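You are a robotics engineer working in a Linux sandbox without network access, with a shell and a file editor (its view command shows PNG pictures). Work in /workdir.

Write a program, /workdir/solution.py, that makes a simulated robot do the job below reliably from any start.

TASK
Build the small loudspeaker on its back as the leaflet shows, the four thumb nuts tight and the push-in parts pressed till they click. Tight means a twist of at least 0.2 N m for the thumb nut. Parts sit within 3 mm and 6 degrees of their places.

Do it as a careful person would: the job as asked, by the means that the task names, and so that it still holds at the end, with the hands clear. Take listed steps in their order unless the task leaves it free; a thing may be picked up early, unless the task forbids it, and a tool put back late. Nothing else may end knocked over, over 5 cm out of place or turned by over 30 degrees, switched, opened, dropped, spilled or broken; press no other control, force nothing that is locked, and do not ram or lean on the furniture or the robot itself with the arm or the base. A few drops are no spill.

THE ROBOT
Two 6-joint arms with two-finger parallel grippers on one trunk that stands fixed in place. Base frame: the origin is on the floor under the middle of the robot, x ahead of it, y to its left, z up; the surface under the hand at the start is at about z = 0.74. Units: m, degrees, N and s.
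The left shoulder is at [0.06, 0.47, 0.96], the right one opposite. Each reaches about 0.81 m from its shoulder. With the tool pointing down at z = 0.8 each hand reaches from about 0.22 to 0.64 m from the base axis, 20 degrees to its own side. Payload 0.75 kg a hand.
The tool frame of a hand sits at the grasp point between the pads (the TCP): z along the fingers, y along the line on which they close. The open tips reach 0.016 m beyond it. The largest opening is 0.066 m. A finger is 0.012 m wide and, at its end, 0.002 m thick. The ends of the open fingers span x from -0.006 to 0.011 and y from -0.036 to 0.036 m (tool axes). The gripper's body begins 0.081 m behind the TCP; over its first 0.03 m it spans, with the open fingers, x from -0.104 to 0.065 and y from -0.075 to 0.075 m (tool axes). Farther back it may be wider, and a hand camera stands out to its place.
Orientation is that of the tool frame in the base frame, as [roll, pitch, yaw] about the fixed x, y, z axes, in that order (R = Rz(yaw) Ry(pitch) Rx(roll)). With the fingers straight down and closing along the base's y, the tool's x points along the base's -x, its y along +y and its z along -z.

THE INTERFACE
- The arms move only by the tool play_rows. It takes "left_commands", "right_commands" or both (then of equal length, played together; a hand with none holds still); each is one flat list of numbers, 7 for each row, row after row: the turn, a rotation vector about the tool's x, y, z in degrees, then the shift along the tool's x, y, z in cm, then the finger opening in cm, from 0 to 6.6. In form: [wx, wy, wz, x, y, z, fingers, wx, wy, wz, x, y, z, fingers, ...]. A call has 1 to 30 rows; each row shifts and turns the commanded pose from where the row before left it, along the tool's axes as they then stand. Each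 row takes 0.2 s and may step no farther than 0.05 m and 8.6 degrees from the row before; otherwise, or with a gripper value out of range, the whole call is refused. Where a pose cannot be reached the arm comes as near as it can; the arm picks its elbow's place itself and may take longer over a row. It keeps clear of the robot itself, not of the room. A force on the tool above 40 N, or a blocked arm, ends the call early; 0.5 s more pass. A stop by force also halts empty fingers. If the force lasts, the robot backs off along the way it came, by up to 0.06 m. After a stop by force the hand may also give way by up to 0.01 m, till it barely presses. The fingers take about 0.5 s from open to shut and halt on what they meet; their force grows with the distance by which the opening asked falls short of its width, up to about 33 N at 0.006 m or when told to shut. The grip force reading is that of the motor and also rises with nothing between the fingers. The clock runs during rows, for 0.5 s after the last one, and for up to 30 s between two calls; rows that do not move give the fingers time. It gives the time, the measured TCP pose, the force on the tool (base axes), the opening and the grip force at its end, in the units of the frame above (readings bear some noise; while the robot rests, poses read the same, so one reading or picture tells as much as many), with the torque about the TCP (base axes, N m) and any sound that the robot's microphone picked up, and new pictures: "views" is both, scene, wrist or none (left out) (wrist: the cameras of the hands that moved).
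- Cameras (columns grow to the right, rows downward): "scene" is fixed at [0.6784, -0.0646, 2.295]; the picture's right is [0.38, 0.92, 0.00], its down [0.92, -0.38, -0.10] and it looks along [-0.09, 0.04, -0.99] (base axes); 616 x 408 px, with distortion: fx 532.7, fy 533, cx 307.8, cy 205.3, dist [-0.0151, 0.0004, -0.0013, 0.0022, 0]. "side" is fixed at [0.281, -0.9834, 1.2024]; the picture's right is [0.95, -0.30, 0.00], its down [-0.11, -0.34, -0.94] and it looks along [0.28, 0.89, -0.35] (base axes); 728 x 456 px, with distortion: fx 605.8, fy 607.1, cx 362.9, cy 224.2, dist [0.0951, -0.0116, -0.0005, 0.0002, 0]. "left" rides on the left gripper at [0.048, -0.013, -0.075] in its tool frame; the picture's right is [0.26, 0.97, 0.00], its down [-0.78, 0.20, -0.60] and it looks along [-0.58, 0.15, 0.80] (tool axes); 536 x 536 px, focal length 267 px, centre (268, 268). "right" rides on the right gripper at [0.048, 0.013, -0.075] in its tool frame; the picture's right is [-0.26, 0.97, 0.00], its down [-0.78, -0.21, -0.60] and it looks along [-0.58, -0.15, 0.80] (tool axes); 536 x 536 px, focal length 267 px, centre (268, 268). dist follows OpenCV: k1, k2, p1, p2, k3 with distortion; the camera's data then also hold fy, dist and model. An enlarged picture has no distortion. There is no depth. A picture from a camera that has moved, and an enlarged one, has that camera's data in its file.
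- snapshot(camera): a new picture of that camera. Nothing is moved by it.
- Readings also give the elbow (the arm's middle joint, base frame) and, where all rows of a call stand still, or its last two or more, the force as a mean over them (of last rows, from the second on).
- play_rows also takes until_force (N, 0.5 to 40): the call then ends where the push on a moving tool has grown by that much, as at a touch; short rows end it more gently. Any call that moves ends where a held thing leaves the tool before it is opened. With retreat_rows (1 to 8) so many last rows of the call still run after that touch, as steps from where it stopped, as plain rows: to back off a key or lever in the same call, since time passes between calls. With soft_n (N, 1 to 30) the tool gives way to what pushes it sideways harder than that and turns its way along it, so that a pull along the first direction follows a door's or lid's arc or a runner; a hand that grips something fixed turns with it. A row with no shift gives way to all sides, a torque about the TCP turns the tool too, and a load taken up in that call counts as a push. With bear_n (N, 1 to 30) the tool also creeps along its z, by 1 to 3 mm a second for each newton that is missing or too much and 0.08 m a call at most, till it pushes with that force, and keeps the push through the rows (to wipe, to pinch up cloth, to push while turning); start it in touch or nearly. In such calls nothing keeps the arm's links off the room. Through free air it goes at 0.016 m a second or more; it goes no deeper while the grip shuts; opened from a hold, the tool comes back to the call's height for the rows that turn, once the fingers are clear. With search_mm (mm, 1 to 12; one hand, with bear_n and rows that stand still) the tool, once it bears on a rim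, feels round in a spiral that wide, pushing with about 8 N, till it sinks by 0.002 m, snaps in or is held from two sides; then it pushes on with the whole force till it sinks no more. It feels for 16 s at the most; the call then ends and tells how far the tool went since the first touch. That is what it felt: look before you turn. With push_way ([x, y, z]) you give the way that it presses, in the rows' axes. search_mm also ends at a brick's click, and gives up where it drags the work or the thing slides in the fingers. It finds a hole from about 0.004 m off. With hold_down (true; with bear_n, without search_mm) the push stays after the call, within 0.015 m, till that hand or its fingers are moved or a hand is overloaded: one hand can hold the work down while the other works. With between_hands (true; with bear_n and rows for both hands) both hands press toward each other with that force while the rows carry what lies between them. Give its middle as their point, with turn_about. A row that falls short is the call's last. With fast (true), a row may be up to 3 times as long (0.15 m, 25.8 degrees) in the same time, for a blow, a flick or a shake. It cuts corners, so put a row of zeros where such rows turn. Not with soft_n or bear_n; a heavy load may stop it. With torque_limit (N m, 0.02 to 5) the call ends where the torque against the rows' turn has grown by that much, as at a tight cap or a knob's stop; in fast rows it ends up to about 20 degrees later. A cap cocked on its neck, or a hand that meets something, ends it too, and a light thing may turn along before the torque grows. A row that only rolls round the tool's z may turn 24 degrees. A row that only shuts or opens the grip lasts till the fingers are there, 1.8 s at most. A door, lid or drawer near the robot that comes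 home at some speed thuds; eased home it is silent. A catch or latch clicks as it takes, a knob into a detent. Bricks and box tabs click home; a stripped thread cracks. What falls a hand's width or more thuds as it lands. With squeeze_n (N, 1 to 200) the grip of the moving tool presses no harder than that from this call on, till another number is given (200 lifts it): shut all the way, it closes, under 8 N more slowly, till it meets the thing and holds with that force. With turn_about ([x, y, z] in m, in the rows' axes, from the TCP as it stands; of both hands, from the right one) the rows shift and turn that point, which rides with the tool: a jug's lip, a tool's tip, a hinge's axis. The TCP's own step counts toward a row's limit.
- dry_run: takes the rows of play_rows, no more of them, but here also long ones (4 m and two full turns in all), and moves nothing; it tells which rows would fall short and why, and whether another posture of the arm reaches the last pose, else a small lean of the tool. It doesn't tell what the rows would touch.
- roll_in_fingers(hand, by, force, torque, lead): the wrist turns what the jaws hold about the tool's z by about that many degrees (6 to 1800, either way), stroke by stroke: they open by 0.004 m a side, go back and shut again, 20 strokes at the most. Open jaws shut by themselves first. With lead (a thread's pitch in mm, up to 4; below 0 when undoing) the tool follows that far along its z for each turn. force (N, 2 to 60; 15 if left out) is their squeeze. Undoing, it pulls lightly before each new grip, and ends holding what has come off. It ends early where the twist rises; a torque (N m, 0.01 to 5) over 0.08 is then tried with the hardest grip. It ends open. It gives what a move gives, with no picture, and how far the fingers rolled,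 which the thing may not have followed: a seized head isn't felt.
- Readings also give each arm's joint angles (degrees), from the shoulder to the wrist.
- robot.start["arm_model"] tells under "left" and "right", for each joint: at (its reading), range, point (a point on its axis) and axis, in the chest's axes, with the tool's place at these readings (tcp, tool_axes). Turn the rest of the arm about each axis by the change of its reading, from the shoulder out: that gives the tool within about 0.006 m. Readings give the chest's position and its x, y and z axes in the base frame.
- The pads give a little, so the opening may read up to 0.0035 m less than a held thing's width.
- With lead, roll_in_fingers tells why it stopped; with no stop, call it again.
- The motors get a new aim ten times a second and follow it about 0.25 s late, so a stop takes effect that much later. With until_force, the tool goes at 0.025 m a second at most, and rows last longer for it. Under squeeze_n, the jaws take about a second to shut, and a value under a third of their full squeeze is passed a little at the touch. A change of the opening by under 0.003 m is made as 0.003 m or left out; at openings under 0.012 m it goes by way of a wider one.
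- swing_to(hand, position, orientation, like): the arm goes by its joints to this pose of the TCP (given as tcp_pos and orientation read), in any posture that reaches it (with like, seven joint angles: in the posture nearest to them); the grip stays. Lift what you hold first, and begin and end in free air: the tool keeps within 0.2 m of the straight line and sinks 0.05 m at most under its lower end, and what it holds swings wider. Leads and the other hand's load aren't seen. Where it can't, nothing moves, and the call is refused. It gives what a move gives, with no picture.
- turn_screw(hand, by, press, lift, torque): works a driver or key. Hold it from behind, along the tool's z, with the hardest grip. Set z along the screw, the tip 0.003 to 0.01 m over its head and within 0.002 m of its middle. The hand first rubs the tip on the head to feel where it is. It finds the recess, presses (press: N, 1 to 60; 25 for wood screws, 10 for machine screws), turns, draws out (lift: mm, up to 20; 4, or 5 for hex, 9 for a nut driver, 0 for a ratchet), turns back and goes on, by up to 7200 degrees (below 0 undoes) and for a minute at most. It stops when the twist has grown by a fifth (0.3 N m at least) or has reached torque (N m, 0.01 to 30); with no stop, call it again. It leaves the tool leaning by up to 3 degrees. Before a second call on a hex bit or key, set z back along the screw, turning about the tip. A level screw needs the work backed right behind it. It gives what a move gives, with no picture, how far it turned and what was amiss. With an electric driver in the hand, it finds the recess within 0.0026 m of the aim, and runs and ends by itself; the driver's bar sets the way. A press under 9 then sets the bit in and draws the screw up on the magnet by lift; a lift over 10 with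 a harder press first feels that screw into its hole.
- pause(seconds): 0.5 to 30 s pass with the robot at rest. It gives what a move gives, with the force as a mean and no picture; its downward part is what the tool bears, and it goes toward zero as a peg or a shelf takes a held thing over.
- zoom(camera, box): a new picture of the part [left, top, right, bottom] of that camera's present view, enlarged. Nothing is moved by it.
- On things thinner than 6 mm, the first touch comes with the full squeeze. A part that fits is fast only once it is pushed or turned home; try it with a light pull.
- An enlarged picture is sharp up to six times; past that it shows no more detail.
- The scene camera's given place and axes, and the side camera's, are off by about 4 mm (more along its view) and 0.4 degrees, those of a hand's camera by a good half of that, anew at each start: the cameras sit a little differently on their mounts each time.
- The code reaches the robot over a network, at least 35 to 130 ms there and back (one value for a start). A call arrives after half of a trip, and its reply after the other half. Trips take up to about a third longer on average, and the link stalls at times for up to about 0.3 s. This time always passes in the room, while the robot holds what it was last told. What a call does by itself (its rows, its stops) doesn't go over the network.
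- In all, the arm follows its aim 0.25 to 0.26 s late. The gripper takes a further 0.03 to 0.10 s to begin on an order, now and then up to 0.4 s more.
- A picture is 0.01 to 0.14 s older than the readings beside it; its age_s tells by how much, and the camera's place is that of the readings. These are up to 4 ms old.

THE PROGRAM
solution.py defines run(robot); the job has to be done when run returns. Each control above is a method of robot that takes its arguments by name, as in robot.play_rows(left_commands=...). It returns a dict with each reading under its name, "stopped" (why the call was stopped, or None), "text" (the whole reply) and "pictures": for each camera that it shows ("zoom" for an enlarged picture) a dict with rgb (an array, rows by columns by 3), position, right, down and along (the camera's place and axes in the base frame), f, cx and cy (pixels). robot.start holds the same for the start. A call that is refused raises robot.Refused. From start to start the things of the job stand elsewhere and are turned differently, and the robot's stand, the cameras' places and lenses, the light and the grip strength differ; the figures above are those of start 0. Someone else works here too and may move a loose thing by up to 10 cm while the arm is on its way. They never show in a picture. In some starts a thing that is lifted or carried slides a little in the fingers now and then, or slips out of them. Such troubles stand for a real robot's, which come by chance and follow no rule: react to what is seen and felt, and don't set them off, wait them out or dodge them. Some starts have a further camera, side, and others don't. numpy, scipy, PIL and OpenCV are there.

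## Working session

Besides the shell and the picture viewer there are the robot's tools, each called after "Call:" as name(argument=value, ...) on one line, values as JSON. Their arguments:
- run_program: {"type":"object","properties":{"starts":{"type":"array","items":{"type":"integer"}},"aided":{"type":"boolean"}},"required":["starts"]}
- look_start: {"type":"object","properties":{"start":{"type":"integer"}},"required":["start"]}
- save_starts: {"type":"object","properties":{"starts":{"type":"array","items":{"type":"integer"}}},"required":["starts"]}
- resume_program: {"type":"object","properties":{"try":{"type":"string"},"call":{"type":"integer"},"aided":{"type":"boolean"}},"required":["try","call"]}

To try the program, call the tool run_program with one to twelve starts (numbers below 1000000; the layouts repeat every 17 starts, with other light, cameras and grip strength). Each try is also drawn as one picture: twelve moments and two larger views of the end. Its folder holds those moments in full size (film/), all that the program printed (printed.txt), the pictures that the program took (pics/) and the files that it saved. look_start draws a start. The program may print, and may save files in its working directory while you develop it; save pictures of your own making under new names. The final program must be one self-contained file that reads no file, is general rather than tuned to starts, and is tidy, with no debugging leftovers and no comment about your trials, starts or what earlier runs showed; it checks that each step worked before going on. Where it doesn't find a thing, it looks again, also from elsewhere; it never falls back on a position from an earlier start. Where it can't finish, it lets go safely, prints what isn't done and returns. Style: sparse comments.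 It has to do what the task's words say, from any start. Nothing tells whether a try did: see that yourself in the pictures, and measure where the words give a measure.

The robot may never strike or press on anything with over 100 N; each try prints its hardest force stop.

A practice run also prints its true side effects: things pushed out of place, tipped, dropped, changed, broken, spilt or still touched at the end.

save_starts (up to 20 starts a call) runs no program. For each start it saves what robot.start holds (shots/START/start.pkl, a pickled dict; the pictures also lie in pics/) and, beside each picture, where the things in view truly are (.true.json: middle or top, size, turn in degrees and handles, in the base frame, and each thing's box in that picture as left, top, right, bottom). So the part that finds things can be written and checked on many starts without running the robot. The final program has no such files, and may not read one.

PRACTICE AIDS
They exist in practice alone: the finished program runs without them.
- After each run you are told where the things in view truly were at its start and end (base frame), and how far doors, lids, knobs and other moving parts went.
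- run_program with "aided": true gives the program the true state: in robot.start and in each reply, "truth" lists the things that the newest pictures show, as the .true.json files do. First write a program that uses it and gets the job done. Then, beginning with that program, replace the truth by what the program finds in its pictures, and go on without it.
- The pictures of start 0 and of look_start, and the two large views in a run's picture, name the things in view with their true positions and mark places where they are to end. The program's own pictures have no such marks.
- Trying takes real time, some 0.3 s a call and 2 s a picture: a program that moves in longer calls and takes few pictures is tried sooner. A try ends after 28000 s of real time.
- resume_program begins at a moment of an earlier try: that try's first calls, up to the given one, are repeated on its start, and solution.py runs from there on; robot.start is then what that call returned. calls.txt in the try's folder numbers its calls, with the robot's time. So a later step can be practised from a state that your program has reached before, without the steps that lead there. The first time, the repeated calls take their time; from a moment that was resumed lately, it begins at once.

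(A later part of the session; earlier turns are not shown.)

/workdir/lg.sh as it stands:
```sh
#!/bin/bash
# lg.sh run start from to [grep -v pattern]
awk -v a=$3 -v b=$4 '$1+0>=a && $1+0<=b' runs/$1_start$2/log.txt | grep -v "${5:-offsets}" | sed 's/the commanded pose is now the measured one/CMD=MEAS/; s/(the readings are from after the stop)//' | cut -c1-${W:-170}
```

```bash
cd /workdir && cat src/g_plan.py
```

```text
# ---------------------------------------------------------------- planning

ROOM = np.array([[0.21, -0.52], [0.68, 0.56]])
WALL = 0.61  # a wall may stand just beyond this, on the left
CELL = 0.004
TILTS = np.radians([0, -10, 10, -20, 20, -28, 28, -35, 35, -41, 41, -47, 47, -52, 52])
REGRASP = 1.6
GYRATION = 0.085  # the mean lever of the table's friction on the cabinet


class Grasp:
    """An arm, a grip, and the tool's pose in the part's frame before and after the fingers shut."""

    def __init__(self, arm, grip, taking, tool, tilt, cost):
        self.arm, self.grip, self.taking, self.tool, self.tilt, self.cost = arm, grip, taking, tool, tilt, cost


def cheapest(options, surcharge, tries=400, slack=0.0):
    """Of (cost, option) pairs the best, or one within slack of it, with a surcharge that is slow to work out."""
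    best = (np.inf, None)
    for cost, option in sorted(options, key=lambda o: o[0])[:tries]:
        if cost + slack >= best[0]:
            break
        best = min(best, (cost + surcharge(option), option), key=lambda o: o[0])
    return best


def glide(start, goal, share):
    """The cabinet's pose on its way over the table, clear of the robot's stand."""
    step = offset(goal, start) * share
    T = nudged(start, step * (1, 1, 0, 0, 0, 1))
    return shifted(T, EX * max(0, STAND[0] + 0.02 - apply(T, CLOUDS["cabinet"])[:, 0].min()))


def rests(part, grasps):
    """How a part may be set down at the origin: as it lies, or turned up by a quarter at the most."""
    R = part.pose[:3, :3]
    ups = [EZ] if part.upright else [EZ, R[2]]
    if part.inverted:
        sides = [-unit(g.tool[:3, 2] * (1, 1, 0)) for g in grasps if abs(g.tilt) > 33 * DEG]
        ups = np.unique(np.round([-EZ, *sides], 3), axis=0)
    turned = [pose(R=turn_onto(R @ up, EZ) @ R) for up in ups]
    return [shifted(T, EZ * (TABLE - apply(T, part.cloud)[:, 2].min())) for T in turned]


def cramped(cabinet):
    """Whether the cabinet is so near the robot's stand that the baffle might come down on that."""
    return cabinet.footprint[:, 0].min() < STAND[0] + 0.003


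class Bench:
    """What lies where, and how the hands can get at it."""

    def __init__(self, arms):
        self.arms, self.parts, self.reserved = arms, [], []
        self.clutter, self.unseen = np.zeros((0, 2)), None

    def of_kind(self, kind):
        return [p for p in self.parts if p.kind == kind]

    def loose(self, kind=None):
        return [p for p in self.parts if not p.fitted and p.kind != "cabinet" and kind in (None, p.kind)]

    def missing(self, kind):
        return max(0, STOCK[kind][0] - len(self.of_kind(kind)))

    def others(self, view, *skip):
        """The bodies that may hide the first of these parts."""
        box = view.project(apply(skip[0].pose, skip[0].cloud))[0]
        seen = [(p, view.project(apply(p.pose, p.cloud))[0]) for p in self.parts if p not in skip]
        return [(p.shape, p.pose) for p, uv in seen if ((uv.min(0) < box.max(0)) & (uv.max(0) > box.min(0))).all()]

    def clearance(self, X, skip):
        room = [0.06, np.maximum(X[:, 0] - STAND[0], X[:, 2] - STAND[1]).min()]
        for part in self.parts:
            near = X[np.linalg.norm(X - part.place, axis=1) < np.linalg.norm(part.cloud, axis=1).max() + 0.06]
            if part not in skip and len(near):
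                room.append(part.shape.distance(apply(inv(part.pose), near)))
        return min(room)

    def crowding(self, T, opening, skip, least=0.002):
        X = apply(T, hand_cloud(opening))
        room = min(self.clearance(X, skip), X[:len(BODY), 2].min() - TABLE - 0.006)
        cost = (max(0, 0.016 - room) / 0.01) ** 2 + (max(0, 0.007 - room) / 0.003) ** 2
        leftmost = max(X[:, 1].max(), T[1, 3] - WRIST * T[1, 2] + 0.035)
        return np.inf if room < least else cost + max(0, leftmost - WALL) * 30

    def grasps(self, part, arms):
        """All grasps within the arms' range, with a cost that leaves out how crowded they are."""
        found, axis, lying = [], part.pose[:3, 2], not (part.upright or part.inverted)
        up, across = EZ if lying else axis * np.sign(axis[2]), unit(np.cross(EZ, axis))
        floor = TABLE if part.seat is None else apply(part.pose, part.cloud)[:, 2].min() + 0.001
        for grip in GRIPS[part.kind] if part.upright else GRIPS_LYING.get(part.kind, ()):
            if lying:
                lines = [np.cross(across, EZ) if grip.heading == AXIAL else across]
            else:
                headings = {None: range(0, 180, 15), AXIAL: []}.get(grip.heading, [grip.heading])
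                lines = [part.pose[:3, :3] @ level(a * DEG) for a in headings]
            point = apply(part.pose, grip.point)
            for line, sign, tilt in itertools.product(lines, (-1, 1), TILTS[np.abs(TILTS) <= grip.lean]):
                y, z = sign * line, turn(line * tilt) @ -up
                R = np.c_[np.cross(y, z), y, z]
                T = pose(point - R @ PAD, R)
                T = shifted(T, EZ * max(0, floor + 0.002 - apply(T, FINGER_CLOUD)[:, 2].min()))
                for arm, twist in itertools.product(arms, grip.skews):
                    for short in (0, grip.short) if abs(tilt) > 40 * DEG else (0,):
                        tool = shifted(T, -short * level(bearing(z)))
                        taking = pose(point, turn(EZ * twist)) @ shifted(tool, -point)
                        cost = arm.strain(taking, WEIGHT.get(part.kind, 0)) + abs(tilt) + grip.penalty + 3 * abs(twist)
                        if cost < np.inf:
                            found.append(Grasp(arm, grip, inv(part.pose) @ taking, inv(part.pose) @ tool, tilt,
                                               cost + 2.5 * (short > 0)))
        return found

    def grasp_crowding(self, part, grasp, least):
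        return self.crowding(part.pose @ grasp.taking, grasp.grip.opening, [part], least)

    def varied_grasps(self, part):
        """The best few grasps for each arm and tilt."""
        every, chosen = sorted(self.grasps(part, self.arms), key=lambda g: g.cost), []
        for arm, tilt in itertools.product(self.arms, set(np.abs(TILTS))):
            nested = part.seat is not None and tilt == 0  # the fingertips may have to touch what it has fallen on
            free = []
            for k, grasp in enumerate(g for g in every if g.arm is arm and abs(g.tilt) == tilt):
                if k >= (96 if nested else 24) and len(free) > 3:
                    break
                grasp.cost += self.grasp_crowding(part, grasp, -0.008 if nested else 0.002)
                free += [grasp] * bool(grasp.cost < np.inf)
            chosen += sorted(free, key=lambda g: g.cost)[:4]
        return chosen

    def seat_for(self, part, grasp, work, seat):
        """The cost of seating a part with this grasp, and its pose in the cabinet's frame."""
        def options():
            yaws = np.arange(0, 360, 15) if part.round else (0, 180) if part.kind == "block" else (0,)
            if part.kind == "nut":
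                yaws = [grasp.arm.joints(work @ pose(seat) @ grasp.tool)[5] / DEG + STROKE - 5]
            for yaw in yaws:
                S = pose(seat, turn(EZ * yaw * DEG))
                T = work @ S @ grasp.tool
                outward = (S @ grasp.tool)[:2, 0] @ seat[:2] / 0.1
                high = shifted(T, EZ * (FIRST_TOUCH[part.kind] * MM - seat[2] + 0.008))
                yield grasp.arm.strain(high) + 0.4 * (1.3 - outward), S

        skip, opening = [part, *self.of_kind("baffle")], grasp.grip.opening
        return cheapest(options(), lambda S: min(2, 0.3 * self.crowding(work @ S @ grasp.tool, opening, skip)))

    def direct(self, part, work, seat):
        """A grasp with which an arm can both take the part and seat it, or None; less choosy after each move."""
        if not part.upright:
            return None
        least, lean = 0.002 if part.visited or part.seat is not None else 0.006, 0.4 * (len(part.visited) > 2)
        grasps = self.grasps(part, self.fitters(part.kind, work, seat))
        options = [(g.cost, g) for g in grasps if g.grip.penalty == 0 and abs(g.tilt) <= lean * (part.kind == "baffle")]
        return cheapest(options,
                        lambda g: self.grasp_crowding(part, g, least) + self.seat_for(part, g, work, seat)[0])[1]

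    def fitters(self, kind, work, seat):
        reach = {arm: arm.radius(apply(work, seat + GRIPS[kind][0].point)) for arm in self.arms}
        return [arm for arm in self.arms if reach[arm] < max(0.578, min(reach.values()) + 1e-6)]

    def free_room(self, skip):
        """Gives a function that tells how far points on the table are from the nearest thing but these."""
        def cells(p):
            return np.round((p[..., :2] - ROOM[0] + 0.1) / CELL).astype(np.int32)

        free = np.ones(cells(ROOM[1] + 0.1)[::-1], np.uint8)
        for part in self.parts:
            if part not in skip:
                corners = cells(part.footprint)
                cv2.fillConvexPoly(free, corners, 0)
                cv2.polylines(free, [corners], True, 0, 9 if part.kind == "cabinet" else 1)
        at = cells(self.clutter)
        at = at[((at >= 0) & (at < free.shape[::-1])).all(1)]
        free[at[:, 1], at[:, 0]] = 0
        if self.unseen is not None and skip[0].kind != "baffle":
            cv2.fillConvexPoly(free, cells(self.unseen), 0)
        for area in self.reserved:
            cv2.fillConvexPoly(free, cells(area), 0)
            cv2.polylines(free, [cells(area)], True, 0, 9)
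        distance = cv2.distanceTransform(free, cv2.DIST_L2, 5) * CELL

        def room(p):
            at = np.clip(cells(p), 0, np.array(free.shape[::-1]) - 1)
            inside = ((p[..., :2] > ROOM[0]) & (p[..., :2] < ROOM[1])).all(-1)
            return distance[at[..., 1], at[..., 0]] * inside

        return room

    def work_left(self, p, axis, fitters):
        """How much more handling a part needs that rests at p with its axis pointing this way."""
        def fetch(r):
            near = (np.clip(r - 0.51, 0, None) / 0.07) ** 2 + (np.clip(0.33 - r, 0, None) / 0.05) ** 2
            return np.where(r < 0.565, near, REGRASP * (1 + (r > 0.67)) + 6 * (r - 0.5))

        if axis[2] > 0.9:
            return np.min([fetch(arm.radius(p)) for arm in fitters], axis=0)
        standing_up = [fetch(arm.radius(p + 0.17 * axis)) + 0.5 * REGRASP * (arm not in fitters)
                       + (unit((arm.shoulder - p)[..., :2]) @ axis[:2]) ** 2 for arm in self.arms]
        return REGRASP * (1 + 2 * (axis[2] < -0.7)) + np.min(standing_up, axis=0)

    def relay(self, part, fitters):
        """A grasp and a resting pose on the table from which the part is easier to fit; None if there is none.

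        The baffle may be given a place that has to be cleared first.
        """
        movable = [p for p in self.loose() if part.kind == "baffle" and p is not part]
        grasps, room, bare = self.varied_grasps(part), self.free_room([part]), self.free_room([part, *movable])
        spots = np.array([(x, y, 0) for x in np.arange(0.23, 0.66, 0.015) for y in np.arange(-0.5, 0.55, 0.015)])
        options, now = [], self.work_left(part.place, part.pose[:3, 2], fitters)
        for rest, yaw in itertools.product(rests(part, grasps), np.radians(np.arange(0, 360, 20))):
            rest = flat_pose(0, 0, 0, yaw) @ rest
            rim = outline_of(apply(rest, part.cloud))
            rim = np.vstack([rim * k + np.roll(rim, 1, axis=0) * (1 - k) for k in np.arange(0, 1, 0.06)])
            footprint = np.unique(np.round(np.vstack([rim * k for k in (1, 0.7, 0.4, 0.1)]) / CELL), axis=0) * CELL
            gap = room(spots[:, None, :2] + footprint).min(1)
            half = part.cloud[:, :2].max(0) + 0.016
            covered = sum((np.abs((p.place - spots) @ rest[:3, :2]) < half + p.cloud[:, :2].max()).all(1)
                          for p in movable) * (gap <= 0.012)
            if movable:
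                gap = np.where(covered, bare(spots[:, None, :2] + footprint).min(1), gap)
            left = self.work_left(spots, rest[:3, 2], fitters)
            tried = sum(np.linalg.norm((spots - p)[:, :2], axis=1) < 0.04 for p in part.visited)
            cost = (np.where(gap > 0.012, (np.clip(0.045 - gap, 0, None) / 0.03) ** 2, np.inf)
                    + REGRASP * covered + tried + left + 1.5 * (left > REGRASP) + 5 * (left > max(now - 1, 0.8))
                    + np.linalg.norm((spots - part.place)[:, :2], axis=1))
            for grasp in grasps:
                T = rest @ grasp.tool
                wrist = spots + T[:3, 3] - WRIST * T[:3, 2] - grasp.arm.shoulder
                far = np.linalg.norm(wrist, axis=1)
                total = cost + np.where((far < 0.594) & (far > 0.3), (np.clip(far - 0.56, 0, None) / 0.05) ** 2, np.inf)
                level_fingers = abs(T[2, 1]) < 0.1 or not part.inverted
                if T[2, 2] < -0.55 and level_fingers and apply(T, BODY)[:, 2].min() > TABLE + 0.006:
                    for k in np.argsort(total)[:24:3]:
                        options.append((total[k] + grasp.cost, (grasp, shifted(rest, spots[k]))))

        def next_grasp(rest):
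            moved = Part(part.kind, rest)
            if moved.upright:
                last = self.work_left(moved.place, EZ, fitters) < REGRASP
                arms = fitters if last else self.arms
                useful = [g for g in self.grasps(moved, arms) if g.grip.penalty == last * g.tilt == 0]
            else:
                steepness = 0.83 if moved.inverted else -0.55
                useful = [g for g in self.grasps(moved, self.arms) if g.tool[2, 2] < steepness]
            crowding = cheapest([(g.cost, g) for g in useful],
                                lambda g: self.crowding(rest @ g.taking, g.grip.opening, [part]), 12)[0]
            return min(3, 0.3 * crowding)

        def surcharge(option):
            grasp, rest = option
            cost = grasp.arm.strain(rest @ grasp.tool, WEIGHT.get(part.kind, 0))
            if cost < np.inf:
                cost += self.crowding(rest @ grasp.tool, grasp.grip.opening, [part])
            if cost < np.inf:
                key = rest.round(3).tobytes()
                onward[key] = onward[key] if key in onward else next_grasp(rest)
                cost += onward[key]
            return cost

        onward = {}
        return cheapest(options, surcharge, 1500, 0.35)[1]

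    def site(self, cabinet, inertia):
        """Where the cabinet should stand so that the hands reach all its seats from straight above."""
        def reach_cost(arm, p):
            r = arm.radius(p)
            return np.inf if r > 0.572 else (max(0, r - 0.53) / 0.05) ** 2

        owners = {kind: [min(self.arms, key=lambda arm: arm.radius(p.place)) for p in self.loose(kind)]
                  for kind in GRIPS}

        def fitting_cost(T):
            total = 0
            for kind, seat in SEATS:
                handover = 5 * REGRASP if kind == "baffle" else REGRASP
                point = apply(T, np.array(seat) * MM + GRIPS[kind][0].point)
                total += min(reach_cost(arm, point) + handover * np.mean([o is not arm for o in owners[kind]] or [0])
                             for arm in self.arms)
            return total

        staying = 30 * max(0, cabinet.place[0] - STAND[0] - 0.11) + 20 * cramped(cabinet) - inertia
        options = [(fitting_cost(cabinet.pose) + staying, cabinet.pose)]
        for yaw, y in itertools.product(np.radians([90, 270]), np.arange(-0.2, 0.2, 0.01)):
            T = flat_pose(0, y, TABLE, yaw)
            T = shifted(T, EX * (STAND[0] + 0.025 - apply(T, cabinet.cloud)[:, 0].min()))
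            options.append((fitting_cost(T) + 1.5 * abs(offset(T, cabinet.pose)[5]), T))

        def surcharge(T):
            return sum(10 if p.kind == "baffle" else 0.7 * REGRASP for p in self.in_the_way(self.swept(cabinet, T)))

        return cheapest(options, surcharge)[1]

    def swept(self, cabinet, goal):
        way = [apply(glide(cabinet.pose, goal, k), cabinet.cloud) for k in np.linspace(0, 1, 7)]
        return outline_of(np.vstack([*way, apply(goal, cabinet.cloud * (1.09, 1.15, 1))]))

    def in_the_way(self, area):
        return [part for part in self.loose()
                if max(cv2.pointPolygonTest(area, p.tolist(), True) for p in part.footprint) > -0.012]

    def haul(self, cabinet, goal):
        """The grasp on a wall that takes the cabinet farthest toward its site, and the poses on that way."""
        way = [glide(cabinet.pose, goal, k) for k in np.linspace(0, 1, 11)]
        (dx, dy, *_, angle), options = offset(goal, cabinet.pose), []
        for grasp in self.grasps(cabinet, self.arms):
            strains = list(itertools.takewhile(np.isfinite, (grasp.arm.strain(T @ grasp.tool) for T in way)))
            x, y, _ = way[5][:3, :3] @ grasp.grip.point
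            wrench = abs(GYRATION ** 2 * angle - x * dy + y * dx) / norm([dx, dy, GYRATION * angle])
            if len(strains) > 1:
                cost = grasp.cost + 1.5 * max(strains) + 0.6 * (len(way) - len(strains)) + 6 * wrench
                options.append((cost, (grasp, way[:len(strains)])))
        return cheapest(options, lambda o: max(self.crowding(T @ o[0].tool, 0.03, [cabinet]) for T in o[1][::2]))[1]
```

```bash
cd /workdir && cat showfits.py | head -40; ls runs/046_start219/pics | sed -n 15,30p | tr '\n' ' '; W=150 ./lg.sh 046 222 440 475 "offsets\|rise\|swing\|descend\|found nut\|cand [nvbwk]" | head -50
```

```text
"""showfits.py rundir size cols call|first-last ... : overlays of the fits made in those calls"""
exec(open('/workdir/dev.py').read())
d=sys.argv[1]; size=int(sys.argv[2]); cols=int(sys.argv[3]); F=pickle.load(open(d+'/fits.pkl','rb'))
J={f:json.load(open(f)) for f in glob.glob(d+'/pics/*.json') if 'true' not in f}
want=[]
for a in sys.argv[4:]:
    if a in SHAPES: want+=[f['call'] for f in F if f['kind']==a]; continue
    a=[int(x) for x in a.split('-')]; want+=[f['call'] for f in F if a[0]<=f['call']<=a[-1]]
ims=[]
for c in dict.fromkeys(want):
    L=[f for f in F if f['call']==c]; k=L[0]['key']
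    fn=[f for f,j in J.items() if np.allclose(j['position'],k[0]) and j['age_s']==k[1] and j['cx']==k[2]][-1][:-4]+'png'
    p=loadpic(fn); sc=size/p['rgb'].shape[1]; im=cv2.resize(p['rgb'][:,:,::-1],None,fx=sc,fy=sc,interpolation=cv2.INTER_CUBIC)
    for n,f in enumerate(L):
        v=View(p,f['camera'])
        if f['kind']=='fingers': shape=fingers_shape(f['gap'],False)
        else:
            shape=SHAPES[f['kind']]
            if f['gap'] is not None: v.fingers=[(fingers_shape(f['gap']),f['tool'])]
        P,nn,st=v.edges(shape,f['pose'],[(SHAPES[k],T) for k,T in f['others']])
        if len(P):
            uv=v.project(apply(f['pose'],P))[0]; pl,di=v.candidates(uv,nn,st,3,.7); ok=((np.abs(pl)<1.2)*di).max(1)>.2
            for u,o in zip((uv+.5)*sc-.5,ok): cv2.circle(im,tuple(int(x) for x in u*16),12,(0,255,0) if o else (255,0,255),-1,cv2.LINE_AA,4)
        cv2.putText(im,f"{c} {f['kind']} {f['quality']:.2f}",(3,im.shape[0]-6-16*n),0,.5,(0,255,255))
    ims.append(im)
sheet(ims,cols)
006_zoom.json 006_zoom.png 007_zoom.json 007_zoom.png 008_zoom.json 008_zoom.png 009_zoom.json 009_zoom.png 010_zoom.json 010_zoom.png 012_zoom.json 012_zoom.png 015_left.json 015_left.png 017_left.json 017_left.png 440 call l 819.0 [354.5 130.8 844.5] 24.1 [-0.2, -1.7, -0.1] 0.0 -70.2 stops so far: 1, the hardest at 40 N
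440 STROKE 1881.562 140.113 False -0.0 24.1
441 call l 821.5 [356.  131.3 844.4] 40.0 [6.2, -7.7, -0.4] 0.01 69.1 stops so far: 1, the hardest at 40 N
441 err [ 0.194 -0.125  0.233] bias [-1.553  1.222 -1.74 ]
442 call l 828.3 [355.7 131.7 844.1] 24.1 [4.6, -6.7, 0.8] 0.13 -69.6 stops so far: 1, the hardest at 40 N
442 STROKE 2021.676 139.548 False -0.13 24.1
443 call l 830.9 [356.2 131.5 844.3] 40.0 [4.3, -2.9, -0.4] -0.02 69.0 stops so far: 1, the hardest at 40 N
443 err [-0.01  -0.333  0.031] bias [-1.456  1.159 -1.686]
444 call l 833.7 [355.9 131.4 844.3] 24.1 [3.4, -2.9, 2.7] -0.24 48.4 stops so far: 1, the hardest at 40 N stopped in row 6 (left hand): the torque gr
444 STROKE 2161.224 21.542 True 0.24 24.1
445 call l 835.1 [355.5 131.5 844.3] 24.1 [-3.6, 3.4, 1.0] 0.36 43.2 stops so far: 1, the hardest at 40 N
446 call l 836.5 [355.5 131.5 844.3] 24.1 [3.2, -4.0, 1.1] 0.48 40.6 stops so far: 1, the hardest at 40 N
446 NIP [0.36, 0.48] -40.6 0.0
447 call l 837.5 [355.5 131.6 844.3] 40.0 [1.9, -4.1, -0.2] 0.0 38.7 stops so far: 1, the hardest at 40 N
448 call l 838.7 [356.8 130.8 890.4] 40.0 [-0.1, 1.1, -7.1] 0.02 40.2 stops so far: 1, the hardest at 40 N
449 fit 168 baffle q 0.84 n 185 [-1.1 0.7 0.2] [-0.0 0.1 0.0]
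449 fit 169 nut q 0.76 n 67 [0.1 0.0 0.4] [0.3 -0.1 -0.0]
449 SEATED nut 0.761 [0.1 -0.0 0.4] [0.3 -0.1 -0.0] []
449 TRUTH nut [0.357, 0.136, 0.831] -74.0 0 [0.824, 0.838]
449 TRUTH cabinet [0.296, 0.02, 0.785] 92.0 0 [0.74, 0.831]
449 CHECKPOINT tweeter
449 INSTALL tweeter left [0.526 0.151 0.74 ]
450 call l 840.1 [356.7 130.7 891.2] 66.1 [-0.5, 0.5, -7.8] 0.03 40.3 stops so far: 1, the hardest at 40 N
451 call l 841.8 [525.3 150.9 836.3] 66.1 [-17.4, 12.5, -0.5] -0.08 109.3 stops so far: 1, the hardest at 40 N
452 call l 843.7 [528.  150.3 816.8] 66.1 [3.4, -2.2, 3.3] -0.04 109.7 stops so far: 1, the hardest at 40 N
453 fit 170 tweeter q 0.88 n 203 [-2.0 -0.8 2.0] [0.1 -0.1 0.0]
453 TRUTH tweeter [0.526, 0.151, 0.756] -110.0 0 [0.74, 0.772]
454 call l 846.1 [526.4 150.1 779.8] 66.1 [2.7, -1.4, 4.6] -0.07 110.0 stops so far: 1, the hardest at 40 N
455 call l 847.6 [526.3 150.  779.1] 48.7 [4.3, -2.2, 6.5] 0.03 110.1 stops so far: 1, the hardest at 40 N
455 GRIP tweeter gap 48.7 width 50.0
456 call l 849.0 [524.2 150.5 810.7] 48.7 [-0.5, 0.9, -7.8] 0.0 110.2 stops so far: 1, the hardest at 40 N
457 fit 171 tweeter q 0.92 n 276 [-0.1 -0.1 -0.6] [0.3 -0.1 -0.0]
457 hold tweeter [ 3.9 -0.1 37.1] [ 0.005  0.004 -1.   ]
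458 call l 850.6 [523.8 150.5 817.3] 0.0 [-2.3, 1.7, 0.4] -0.01 110.2 stops so far: 1, the hardest at 40 N stopped in row 2 (left hand): the held thin
458 TROUBLE the tweeter slipped out of the fingers ['  File "solution.py", line 728, in play', '    if self.send(rows[first:first + 30]):', '       ~~
459 call l 851.6 [524.  150.6 817.4] 12.0 [-3.3, 2.8, 0.1] -0.03 110.2 stops so far: 1, the hardest at 40 N
460 call l 853.0 [526.1 149.  864.4] 12.0 [-0.9, -0.2, -7.3] 0.01 110.2 stops so far: 1, the hardest at 40 N
461 call l 855.2 [ 60.8 174.1 993.1] 12.0 [0.8, -10.6, 2.5] 0.04 1.3 stops so far: 1, the hardest at 40 N
469 fit 172 baffle q 0.91 n 440 [-0.1 0.8 1.9] [-0.1 0.0 0.1]
469 found woofer [0.372 0.275 0.74 ] [-0. -0.  1.] 1.33
469 found vent [0.52  0.253 0.753] [-0.824 -0.561  0.087] 1.42
469 found vent [0.483 0.472 0.753] [0.719 0.69  0.087] 1.37
469 cand tweeter [0.748 0.172] [np.float64(0.68)]
469 found knob [0.457 0.173 0.74 ] [-0.  0.  1.] 1.21
469 cand tweeter [0.493 0.179] [np.float64(0.55), np.float64(0.44)]
469 cand tweeter [0.761 0.213] [np.float64(0.58), np.float64(0.52)]
469 cand tweeter [0.716 0.16 ] [np.float64(0.44), np.float64(0.39)]
469 cand tweeter [ 0.715 -0.224] [np.float64(0.5), np.float64(0.45)]
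470 call l 864.1 [ 60.  175.5 992.6] 66.1 [0.7, -6.9, -1.0] -0.01 0.7 stops so far: 1, the hardest at 40 N
471 call l 865.5 [273.6 103.7 914.9] 66.1 [-5.9, 10.4, 0.1] 0.05 0.7 stops so far: 1, the hardest at 40 N
```

```bash
cd /workdir && cat src/d_view.py; sed -n 1,80p src/c_parts.py | grep -n -A4 '"woofer": \|"tweeter": '; sed -n 105,197p src/c_parts.py
```

```text
# ---------------------------------------------------------------- seeing

class View:
    """A picture with the pose of its camera (x right, y down, z along)."""

    def __init__(self, picture, camera=None):
        self.rgb = picture["rgb"].astype(np.float32)
        self.f, self.centre = float(picture["f"]), np.array([picture["cx"], picture["cy"]]) - 0.5
        self.size = np.array(self.rgb.shape[1::-1])
        self.camera = camera_pose(picture) if camera is None else camera
        self.arm, self.fingers = None, []
        self.key = picture.get('position'), picture.get('age_s'), picture['cx']  #D

    def project(self, X):
        q = (np.asarray(X) - self.camera[:3, 3]) @ self.camera[:3, :3]
        return q[..., :2] / np.maximum(q[..., 2:], 1e-3) * self.f + self.centre, q[..., 2]

    def rays(self, uv):
        return np.c_[(uv - self.centre) / self.f, np.ones(len(uv))] @ self.camera[:3, :3].T

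    def on_plane(self, uv, z):
        rays = self.rays(np.reshape(uv, (-1, 2)))
        return self.camera[:3, 3] + rays * (z - self.camera[2, 3]) / np.minimum(rays[:, 2:], -1e-3)

    def inside(self, uv, margin=3):
        return ((uv > margin) & (uv < self.size - 1 - margin)).all(-1)

    def render(self, uv, bodies):
        """Depth, expected colour and index of the body (-1: none) seen at these pixels."""
        rays = self.rays(uv)
        depth, colour, owner = np.full(len(uv), np.inf), np.tile(np.float64(WOOD), (len(uv), 1)), np.full(len(uv), -1)
        for k, (shape, T) in enumerate(bodies):
            d, c, n = shape.cast(apply(inv(T), self.camera[:3, 3]), rays @ T[:3, :3])
            hit = d < depth
            depth[hit], owner[hit] = d[hit], k
            colour[hit] = c[hit] * (0.6 + 0.4 * np.clip(n[hit] @ T[2, :3], 0, 1))[:, None]
        depth[(owner < 0) & (self.on_plane(uv, TABLE)[:, 0] < STAND[0])] = 0  # edges against the stand don't count
        return depth, colour, owner

    def edges(self, shape, T, others=(), pitch=4.0):
        """The visible edges of a shape: points in its frame, normals in the picture, expected colour steps."""
        eye = apply(inv(T), self.camera[:3, 3])
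        P, tangent = shape.outline(eye, lambda p: pitch * norm(p - eye) / self.f)
        uv, z = self.project(apply(T, P))
        along = self.project(apply(T, P + 1e-4 * tangent))[0] - uv
        keep = self.inside(uv) & (z > 0.02) & (np.linalg.norm(along, axis=1) * z / self.f > 2e-5)
        P, uv, z, normal = P[keep], uv[keep], z[keep], unit(along[keep])[:, ::-1] * (1, -1)
        probes = np.vstack([uv + k * normal for k in (-0.15, 0.15, -1.2, 1.2)])
        depth, colour, owner = (a.reshape(4, len(P), *a.shape[1:])
                                for a in self.render(probes, [(shape, T), *others, *self.fingers]))
        slack = np.maximum(1.5 * MM, 2.5 * z / self.f)
        close, far = colour[1] - colour[0], colour[3] - colour[2]
        strength = np.linalg.norm(far, axis=1) / np.linalg.norm(colour[2] + colour[3], axis=1) * 2
        keep = ((depth[:2].min(0) > z - slack) & (owner[:2] == 0).any(0) & (strength > 0.15)
                & ((owner[2:] <= 0) | (depth[2:] > z - slack)).all(0)
                & ((close * far).sum(1) > 0.3 * (far * far).sum(1)))
        # Foam, white and bright metal are surely lighter only than black, the baffle surely darker only than wood.
        known = (colour[2:].max(2).min(0) < 60) | all(shape is not SHAPES[kind] for kind in GLOSSY)
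        known &= (colour[2:].max((0, 2)) > 100) | (shape is not SHAPES["baffle"])
        return P[keep], normal[keep], (unit(far) * known[:, None])[keep]

    def response(self, uv, normal, step, reach, blur):
        """How well the picture matches the expected colour steps, along each normal."""
        s = np.arange(-reach - 1.0, reach + 1.1, 0.5)
        image = cv2.GaussianBlur(self.rgb, (0, 0), blur)
        profile = 0
        for side in (-1.2, 0, 1.2):
            at = (uv + side * normal[:, ::-1] * (1, -1))[:, None] + s[:, None] * normal[:, None]
            profile = profile + cv2.remap(image, at.astype(np.float32), None, cv2.INTER_LINEAR,
                                          borderMode=cv2.BORDER_REPLICATE) / 3
        change = profile[:, 4:] - profile[:, :-4]
        size = np.linalg.norm(change, axis=2)
        agree = np.where(step.any(1)[:, None], np.einsum("nsc,nc->ns", change, step) / (size + 1e-6), 0.7)
        mean = unit(profile[:, 4:] + profile[:, :-4])
        hue = np.linalg.norm(change - mean * (change * mean).sum(2, keepdims=True), axis=2)
        return s[2:-2], size * np.clip(agree + 0.1, 0, 1) + hue, np.linalg.norm(profile[:, 2:-2], axis=2)

    def candidates(self, uv, normal, step, reach, blur):
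        """For each edge point the few best places along its normal, and how distinct they are (0 to 1)."""
        s, score, bright = self.response(uv, normal, step, reach, blur)
        a, b, c = score[:, :-2], score[:, 1:-1], score[:, 2:]
        peak = np.where((b >= a) & (b > c), b / (bright[:, 1:-1] * 0.06 + 6) * max(1, blur), 0)
        rows, best = np.arange(len(uv))[:, None], np.argsort(-peak, axis=1)[:, :4]
        fine = 0.25 * (a - c) / np.minimum(a - 2 * b + c, -1e-6)
        peak = peak[rows, best]
        return (s[1:-1] + np.clip(fine, -0.25, 0.25))[rows, best], np.clip(peak - 0.45, 0, None) / (peak + 0.3)

    def jacobian(self, X, origin, normal):
        """Change of the edges' places along their normals with a nudge of the body."""
        q = (X - self.camera[:3, 3]) @ self.camera[:3, :3]
        g = (np.c_[normal, -(normal * q[:, :2]).sum(1) / q[:, 2]] * self.f / q[:, 2:]) @ self.camera[:3, :3].T
        return np.c_[g, np.cross(X - origin, g)]

    def coarse(self, shape, T, others, reach):
        """Slides a shape across the picture, by up to reach pixels, to where its edges match best."""
        P, normal, step = self.edges(shape, T, others)
        if len(P) < 8:
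            return T, 0.0
        pick = np.linspace(0, len(P) - 1, min(len(P), 150)).astype(int)
        (uv, z), normal, step = self.project(apply(T, P[pick])), normal[pick], step[pick]
        grid = float(np.clip(np.ptp(uv, axis=0).max() / 45, 1, 4))
        image = cv2.GaussianBlur(self.rgb, (0, 0), 0.8 * grid)
        scale = (np.linalg.norm(image, axis=2, keepdims=True) * 0.06 + 6) / grid * 4
        gx, gy = (cv2.Sobel(image, -1, dx, 1 - dx) / scale for dx in (1, 0))
        s = np.arange(-(reach // grid), reach // grid + 1) * grid
        shifts = np.stack(np.meshgrid(s, s), -1).reshape(-1, 2)
        shifts = shifts[np.linalg.norm(shifts, axis=1) <= reach]
        at = (uv[None] + shifts[:, None]).astype(np.float32)
        known = step.any(1)
        step = np.where(known[:, None], step, (0.8, 0.5, 0.2))
        ax, ay = ((cv2.remap(g, at, None, cv2.INTER_LINEAR) * step).sum(2) for g in (gx, gy))
        across = ax * normal[:, 0] + ay * normal[:, 1]
        across = np.where(known, across, np.abs(across))
        score = (np.clip(across, 0, None) ** 3 / (np.hypot(ax, ay) ** 3 + 0.8 * np.hypot(ax, ay) ** 2 + 0.05)).mean(1)
        k = np.argmax(score * (1 - 0.15 * (shifts ** 2).sum(1) / reach ** 2))
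        return shifted(T, self.camera[:3, :2] @ shifts[k] * np.median(z) / self.f), float(score[k])

    def fit(self, shape, prior, cov, others=(), start=None, reach=8):
        """Fits a shape's edges to the picture, given a prior pose and its covariance."""
        T = prior if start is None else start
        firm = np.linalg.inv(cov)
        for reach in [r for r in (16, 8, 4) if r <= reach] + [2.5, 2]:
            P, normal, step = self.edges(shape, T, others)
            if len(P) < 8:
                return Fit(prior, np.zeros((6, 6)), 0.0, 0)
            seen = self.project(apply(T, P))[0]
            places, distinct = self.candidates(seen, normal, step, int(reach + 1), max(0.7, reach / 8))
            for width in np.geomspace(reach * 0.7, max(reach * 0.25, 0.7), 5):
                X = apply(T, P)
                miss = places - ((self.project(X)[0] - seen) * normal).sum(1)[:, None]
                vote = distinct / (1 + (miss / width) ** 2) ** 2
                rows, k = np.arange(len(P)), vote.argmax(1)
                miss, J = miss[rows, k], self.jacobian(X, T[:3, 3], normal)
                weight = vote[rows, k] / (width ** 2 + len(P) / 150)
                info = (J.T * weight) @ J
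                T = nudged(T, np.linalg.solve(info + firm, J.T @ (weight * miss) - firm @ offset(T, prior)))
        good = np.clip(2.5 * distinct, 0, 1) * (np.abs(places - (places[rows, k] - miss)[:, None]) < 1.2)
        return Fit(T, info, float(good.max(1).mean()), len(P))

    def find(self, shape, prior, cov, others=(), least=0.6):
        """Like fit, but searches as widely as the covariance asks."""
        reach = 3 * np.sqrt(np.linalg.eigvalsh(cov[:3, :3])[-1]) * self.f / norm(prior[:3, 3] - self.camera[:3, 3])
        fit = self.fit(shape, prior, cov, others) if reach < 12 else Fit(prior, None, 0.0, 0)
        if fit.quality < max(least, 0.8):
            twist, size = min(np.sqrt(cov[5, 5]), 15 * DEG), np.abs(shape.boxes)[:, :6].max() if shape.boxes else 0.03
            steps = int(twist * max(size, 0.06) / 0.0035 + 0.6) if shape.boxes or prior[2, 2] < 0.9 else 0
            starts = [self.coarse(shape, nudged(prior, np.r_[0, 0, 0, 0, 0, a]), others, np.clip(reach, 15, 90))
                      for a in np.linspace(-2 * twist, 2 * twist, 2 * steps + 1) * (steps > 0)]
            for start, _ in sorted(starts, key=lambda s: -s[1])[:2]:
                fit = max(fit, self.fit(shape, prior, cov, others, start), key=lambda f: f.quality)
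        log_fit(self, shape, prior, fit, others)  #D
        return fit

    def find_tumbled(self, kind, middle, others, rival=None):
        """Fits a part that lies any way up with its middle near a point; a rival fit has to be clearly beaten."""
        shape, fits = SHAPES[kind], []
        reach = 0.014 * self.f / norm(middle - self.camera[:3, 3])
        for tilt in [0] if shape.boxes else [0, 15, 30, *TIPPED.get(kind, ())]:
            yaws = range(0, 360 if tilt % 180 or shape.boxes else 1, 45 if 0 < tilt < 45 else 20)
            starts = [self.coarse(shape, pose(middle, turn(EZ * yaw * DEG) @ turn(EY * tilt * DEG))
                                  @ pose(-CLOUDS[kind].mean(0)), others, reach) for yaw in yaws]
            starts.sort(key=lambda s: -s[1])
            fits += [self.fit(shape, T, spread(4, 4, 5, 9, 9, 9), others) for T, _ in starts[:3]]
        fit = max(fits, key=lambda f: f.evidence)
        log("tumbled", kind, " ".join("%.2f/%d/%d" % (f.quality, np.arccos(np.clip(f.pose[2, 2], -1, 1)) / DEG, f.count) for f in fits))  #D
        log_fit(self, shape, pose(middle), fit, others)  #D
        if rival is None:
            return fit
        differs = rival.quality < 0.6 or angle_between(fit.pose[:3, 2], rival.pose[:3, 2]) > 18 * DEG
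        return fit if differs and fit.quality > 0.62 and fit.evidence > 1.15 * rival.evidence + 3 else rival


class Fit:
    def __init__(self, T, info, quality, count):
        self.pose, self.info, self.quality, self.count = T, info, quality, count
        self.evidence = count * (quality - 0.5)


def camera_pose(picture):
    axes = np.array([picture["right"], picture["down"], picture["along"]], float).T
    return pose(picture["position"], Rotation.from_matrix(axes).as_matrix())

51:    "woofer": Shape().lathe((0, 0), (30, 0, BLACK), (30, 14, BLACK), (44, 44.5, BLACK), (54, 44.5, BLACK),
52-                            (54, 48.5, BLACK), (41, 48.5, DARK), (34.1, 46.3, CONE), (10.8, 40, COPPER),
53-                            (10.8, 61, COPPER), (7, 68, COPPER), (0, 71, None)),
54:    "tweeter": Shape().lathe((0, 0), (18.2, 0, MIRROR), (18.2, 30, ALLOY), (24.7, 30, ALLOY), (24.7, 30.5, ALLOY),
55-                             (22.5, 32, ALLOY), (10.75, 27.3, BLACK), (0, 29, None)).stress(10.75),
56-    "vent": Shape().lathe((0, 0), (10, 0, RED), (11.9, 0, RED), (13.1, 1.8, RED), (13.1, 42.3, RED), (17, 42.3, RED),
57-                          (17, 51.4, RED), (13.9, 51.4, (90, 20, 12)), (10, 0, None)),
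58-    "knob": Shape().lathe((0, 0), (8.6, 0, (95, 78, 60)), (7.9, 10.9, WHITE), (7.6, 19, WHITE), (0, 19, None)),
                *(Grip((124.2 * k, 0, 56), 0, 11.6, spare=26, lean=30) for k in (-1, 1))],
    "board": [*(Grip((0, 0, 16), heading, 29.4) for heading in (90, 70, 110)), Grip((0, 0, 24), None, 32, 25, 0.7)],
    "block": [Grip((0, 0, 18.5), 0, 49.4, 20, skews=(14,), short=10),
              Grip((0, 0, 15), 90, 40.4, 20, 0.1, spare=26, skews=(18, 34), short=12)],
    "baffle": [Grip((17.2, 0, 7), 0, 44.2, spare=16, lean=21),
               *(Grip((3.3, 33.3 * k, 7), 32 * k, 35.8, 200, 1, spare=12, lean=21) for k in (-1, 1)),
               *(Grip((-50, 62.5 * k, 7), 90, 35, 200, 2) for k in (-1, 1)),
               *(Grip((30, 71.7 * k, 7), 90, 16.5, 200, 2.2, spare=12, lean=29) for k in (-1, 1)),
               Grip((103.4, 0, 7), 0, 53.3, 200, 2.4, lean=36), Grip((-112.5, 0, 7), 0, 35, 200, 2.6)],
    "nut": [Grip((0, 0, 10), None, 26, 25), Grip((0, 0, 15), None, 26, 25, 3, spare=10, lean=10)],
    "woofer": [Grip((0, 0, 53), None, 21.6)],
    "tweeter": [Grip((0, 0, 30), None, 50)],
    "vent": [Grip((0, 0, 51), None, 34)],
    "knob": [Grip((0, 0, 14), None, 16.2)],
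}
GRIPS_LYING = {
    "vent": [Grip((0, 0, 47), None, 34), Grip((0, 0, 27), None, 26.2, 25, 1.5, skews=(22, 36)),
             Grip((0, 0, 25.7), AXIAL, 51.4, 25, 2)],
    "nut": [Grip((0, 0, 10.5), None, 25, skews=(15,)), Grip((0, 0, 7), AXIAL, 14, 25, 1, skews=(15,)),
            Grip((0, 0, 3), None, 25, 25, 3, spare=10, lean=10)],
    "tweeter": [Grip((0, 0, 26), None, 49.4), Grip((0, 0, 11), None, 36.4, 200, 1, skews=(18,))],
    "knob": [Grip((0, 0, 10), None, 16.2, skews=(22,)), Grip((0, 0, 9.5), AXIAL, 19, 25, 1, skews=(18,))],
}
# Degrees by which a part that has fallen over lies tipped, and the colour by which it is seen on other things.
TIPPED = {"nut": [90, 180], "knob": [88, 180], "tweeter": [77, 180], "vent": [85, 180]}
TINT = {"board": GREEN, "block": FOAM, "nut": (235, 195, 70), "tweeter": ALLOY, "woofer": CONE, "vent": RED,
        "knob": WHITE}
# In the leaflet's order: where each part's foot goes, in the cabinet's frame (mm).
SEATS = [("board", (72, 0, 17)), ("block", (-50, -23.75, 10.3)), ("block", (-50, 23.75, 10.3)),
         ("baffle", (0, 0, RIM)), *(("nut", (*STUDS[k], FACE)) for k in (0, 3, 1, 2)),
         ("tweeter", (58, 0, FACE - 21.5)), ("woofer", (-50, 0, FACE - 44.5)),
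         ("vent", (30, -50, FACE - 42.3)), ("vent", (30, 50, FACE - 42.3)), ("knob", (108, 0, FACE + 2.2))]
# Height of each part's foot when it first meets the work (mm).
FIRST_TOUCH = {"board": 24.4, "block": 15.8, "baffle": 91, "nut": 91, "tweeter": FACE, "woofer": FACE - 36,
               "vent": FACE, "knob": RIM + 24}
WEIGHT = {"baffle": 3.7, "woofer": 7.0}
# The parts that click in: height of the face that the fingertips may press on, and their opening for it (mm).
PUSH_IN = {"board": (25, 0), "tweeter": (31.5, 42), "woofer": (70, 0), "vent": (51.4, 28.5), "knob": (19, 0)}
# Degrees by which a part is turned to and fro to find its seat.
TWIST = {"board": 4, "block": 4, "baffle": 1.5}
# Degrees by which a seated part may seem to lean.
SLANT = {"board": 3.5, "block": 4.5, "baffle": 2.8}
# The wrist's range for a stroke on a nut, how far a nut surely runs free and how far in all (degrees).
STROKE, FREE_RUN, THREAD = 157, 1800, 2180


class Part:
    """A part and its pose; one that is in or on the cabinet also has a seat, its pose in the cabinet's frame."""

    def __init__(self, kind, T, seat=None):
        self.kind, self.pose, self.shape, self.cloud = kind, T, SHAPES[kind], CLOUDS[kind]
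        self.seat, self.fitted, self.visited = seat, False, []

    @property
    def place(self):
        return self.pose[:3, 3]

    @property
    def upright(self):
        return self.pose[2, 2] > 0.7

    @property
    def inverted(self):
        return self.pose[2, 2] < -0.7

    @property
    def middle(self):
        return apply(self.pose, self.cloud.mean(0))

    @property
    def round(self):
        return not self.shape.boxes

    @property
    def slant(self):
        return SLANT.get(self.kind, 9) * DEG

    @property
    def footprint(self):
        return outline_of(apply(self.pose, self.cloud))

    def begun(self, seat):
        """Whether it is the baffle on its studs, a nut on its stud or a push-in part in its hole."""
        if self.seat is None or self.kind == "block":
            return False
        miss, rim = self.miss(self.seat, pose(seat)), FIRST_TOUCH[self.kind] * MM - seat[2]
        height = rim + 0.002 if self.kind == "nut" else rim - 0.002 if self.kind in PUSH_IN else 0.002
        return norm(miss[:2]) < 0.003 and miss[2] < height and norm(miss[3:5]) < 1.2 * self.slant

    def miss(self, T, place):
        """How far a pose is off a place, at the part's top, which is seen best."""
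        top = pose(EZ * GRIPS[self.kind][0].point[2])
        return offset(T @ top, place @ top)
```

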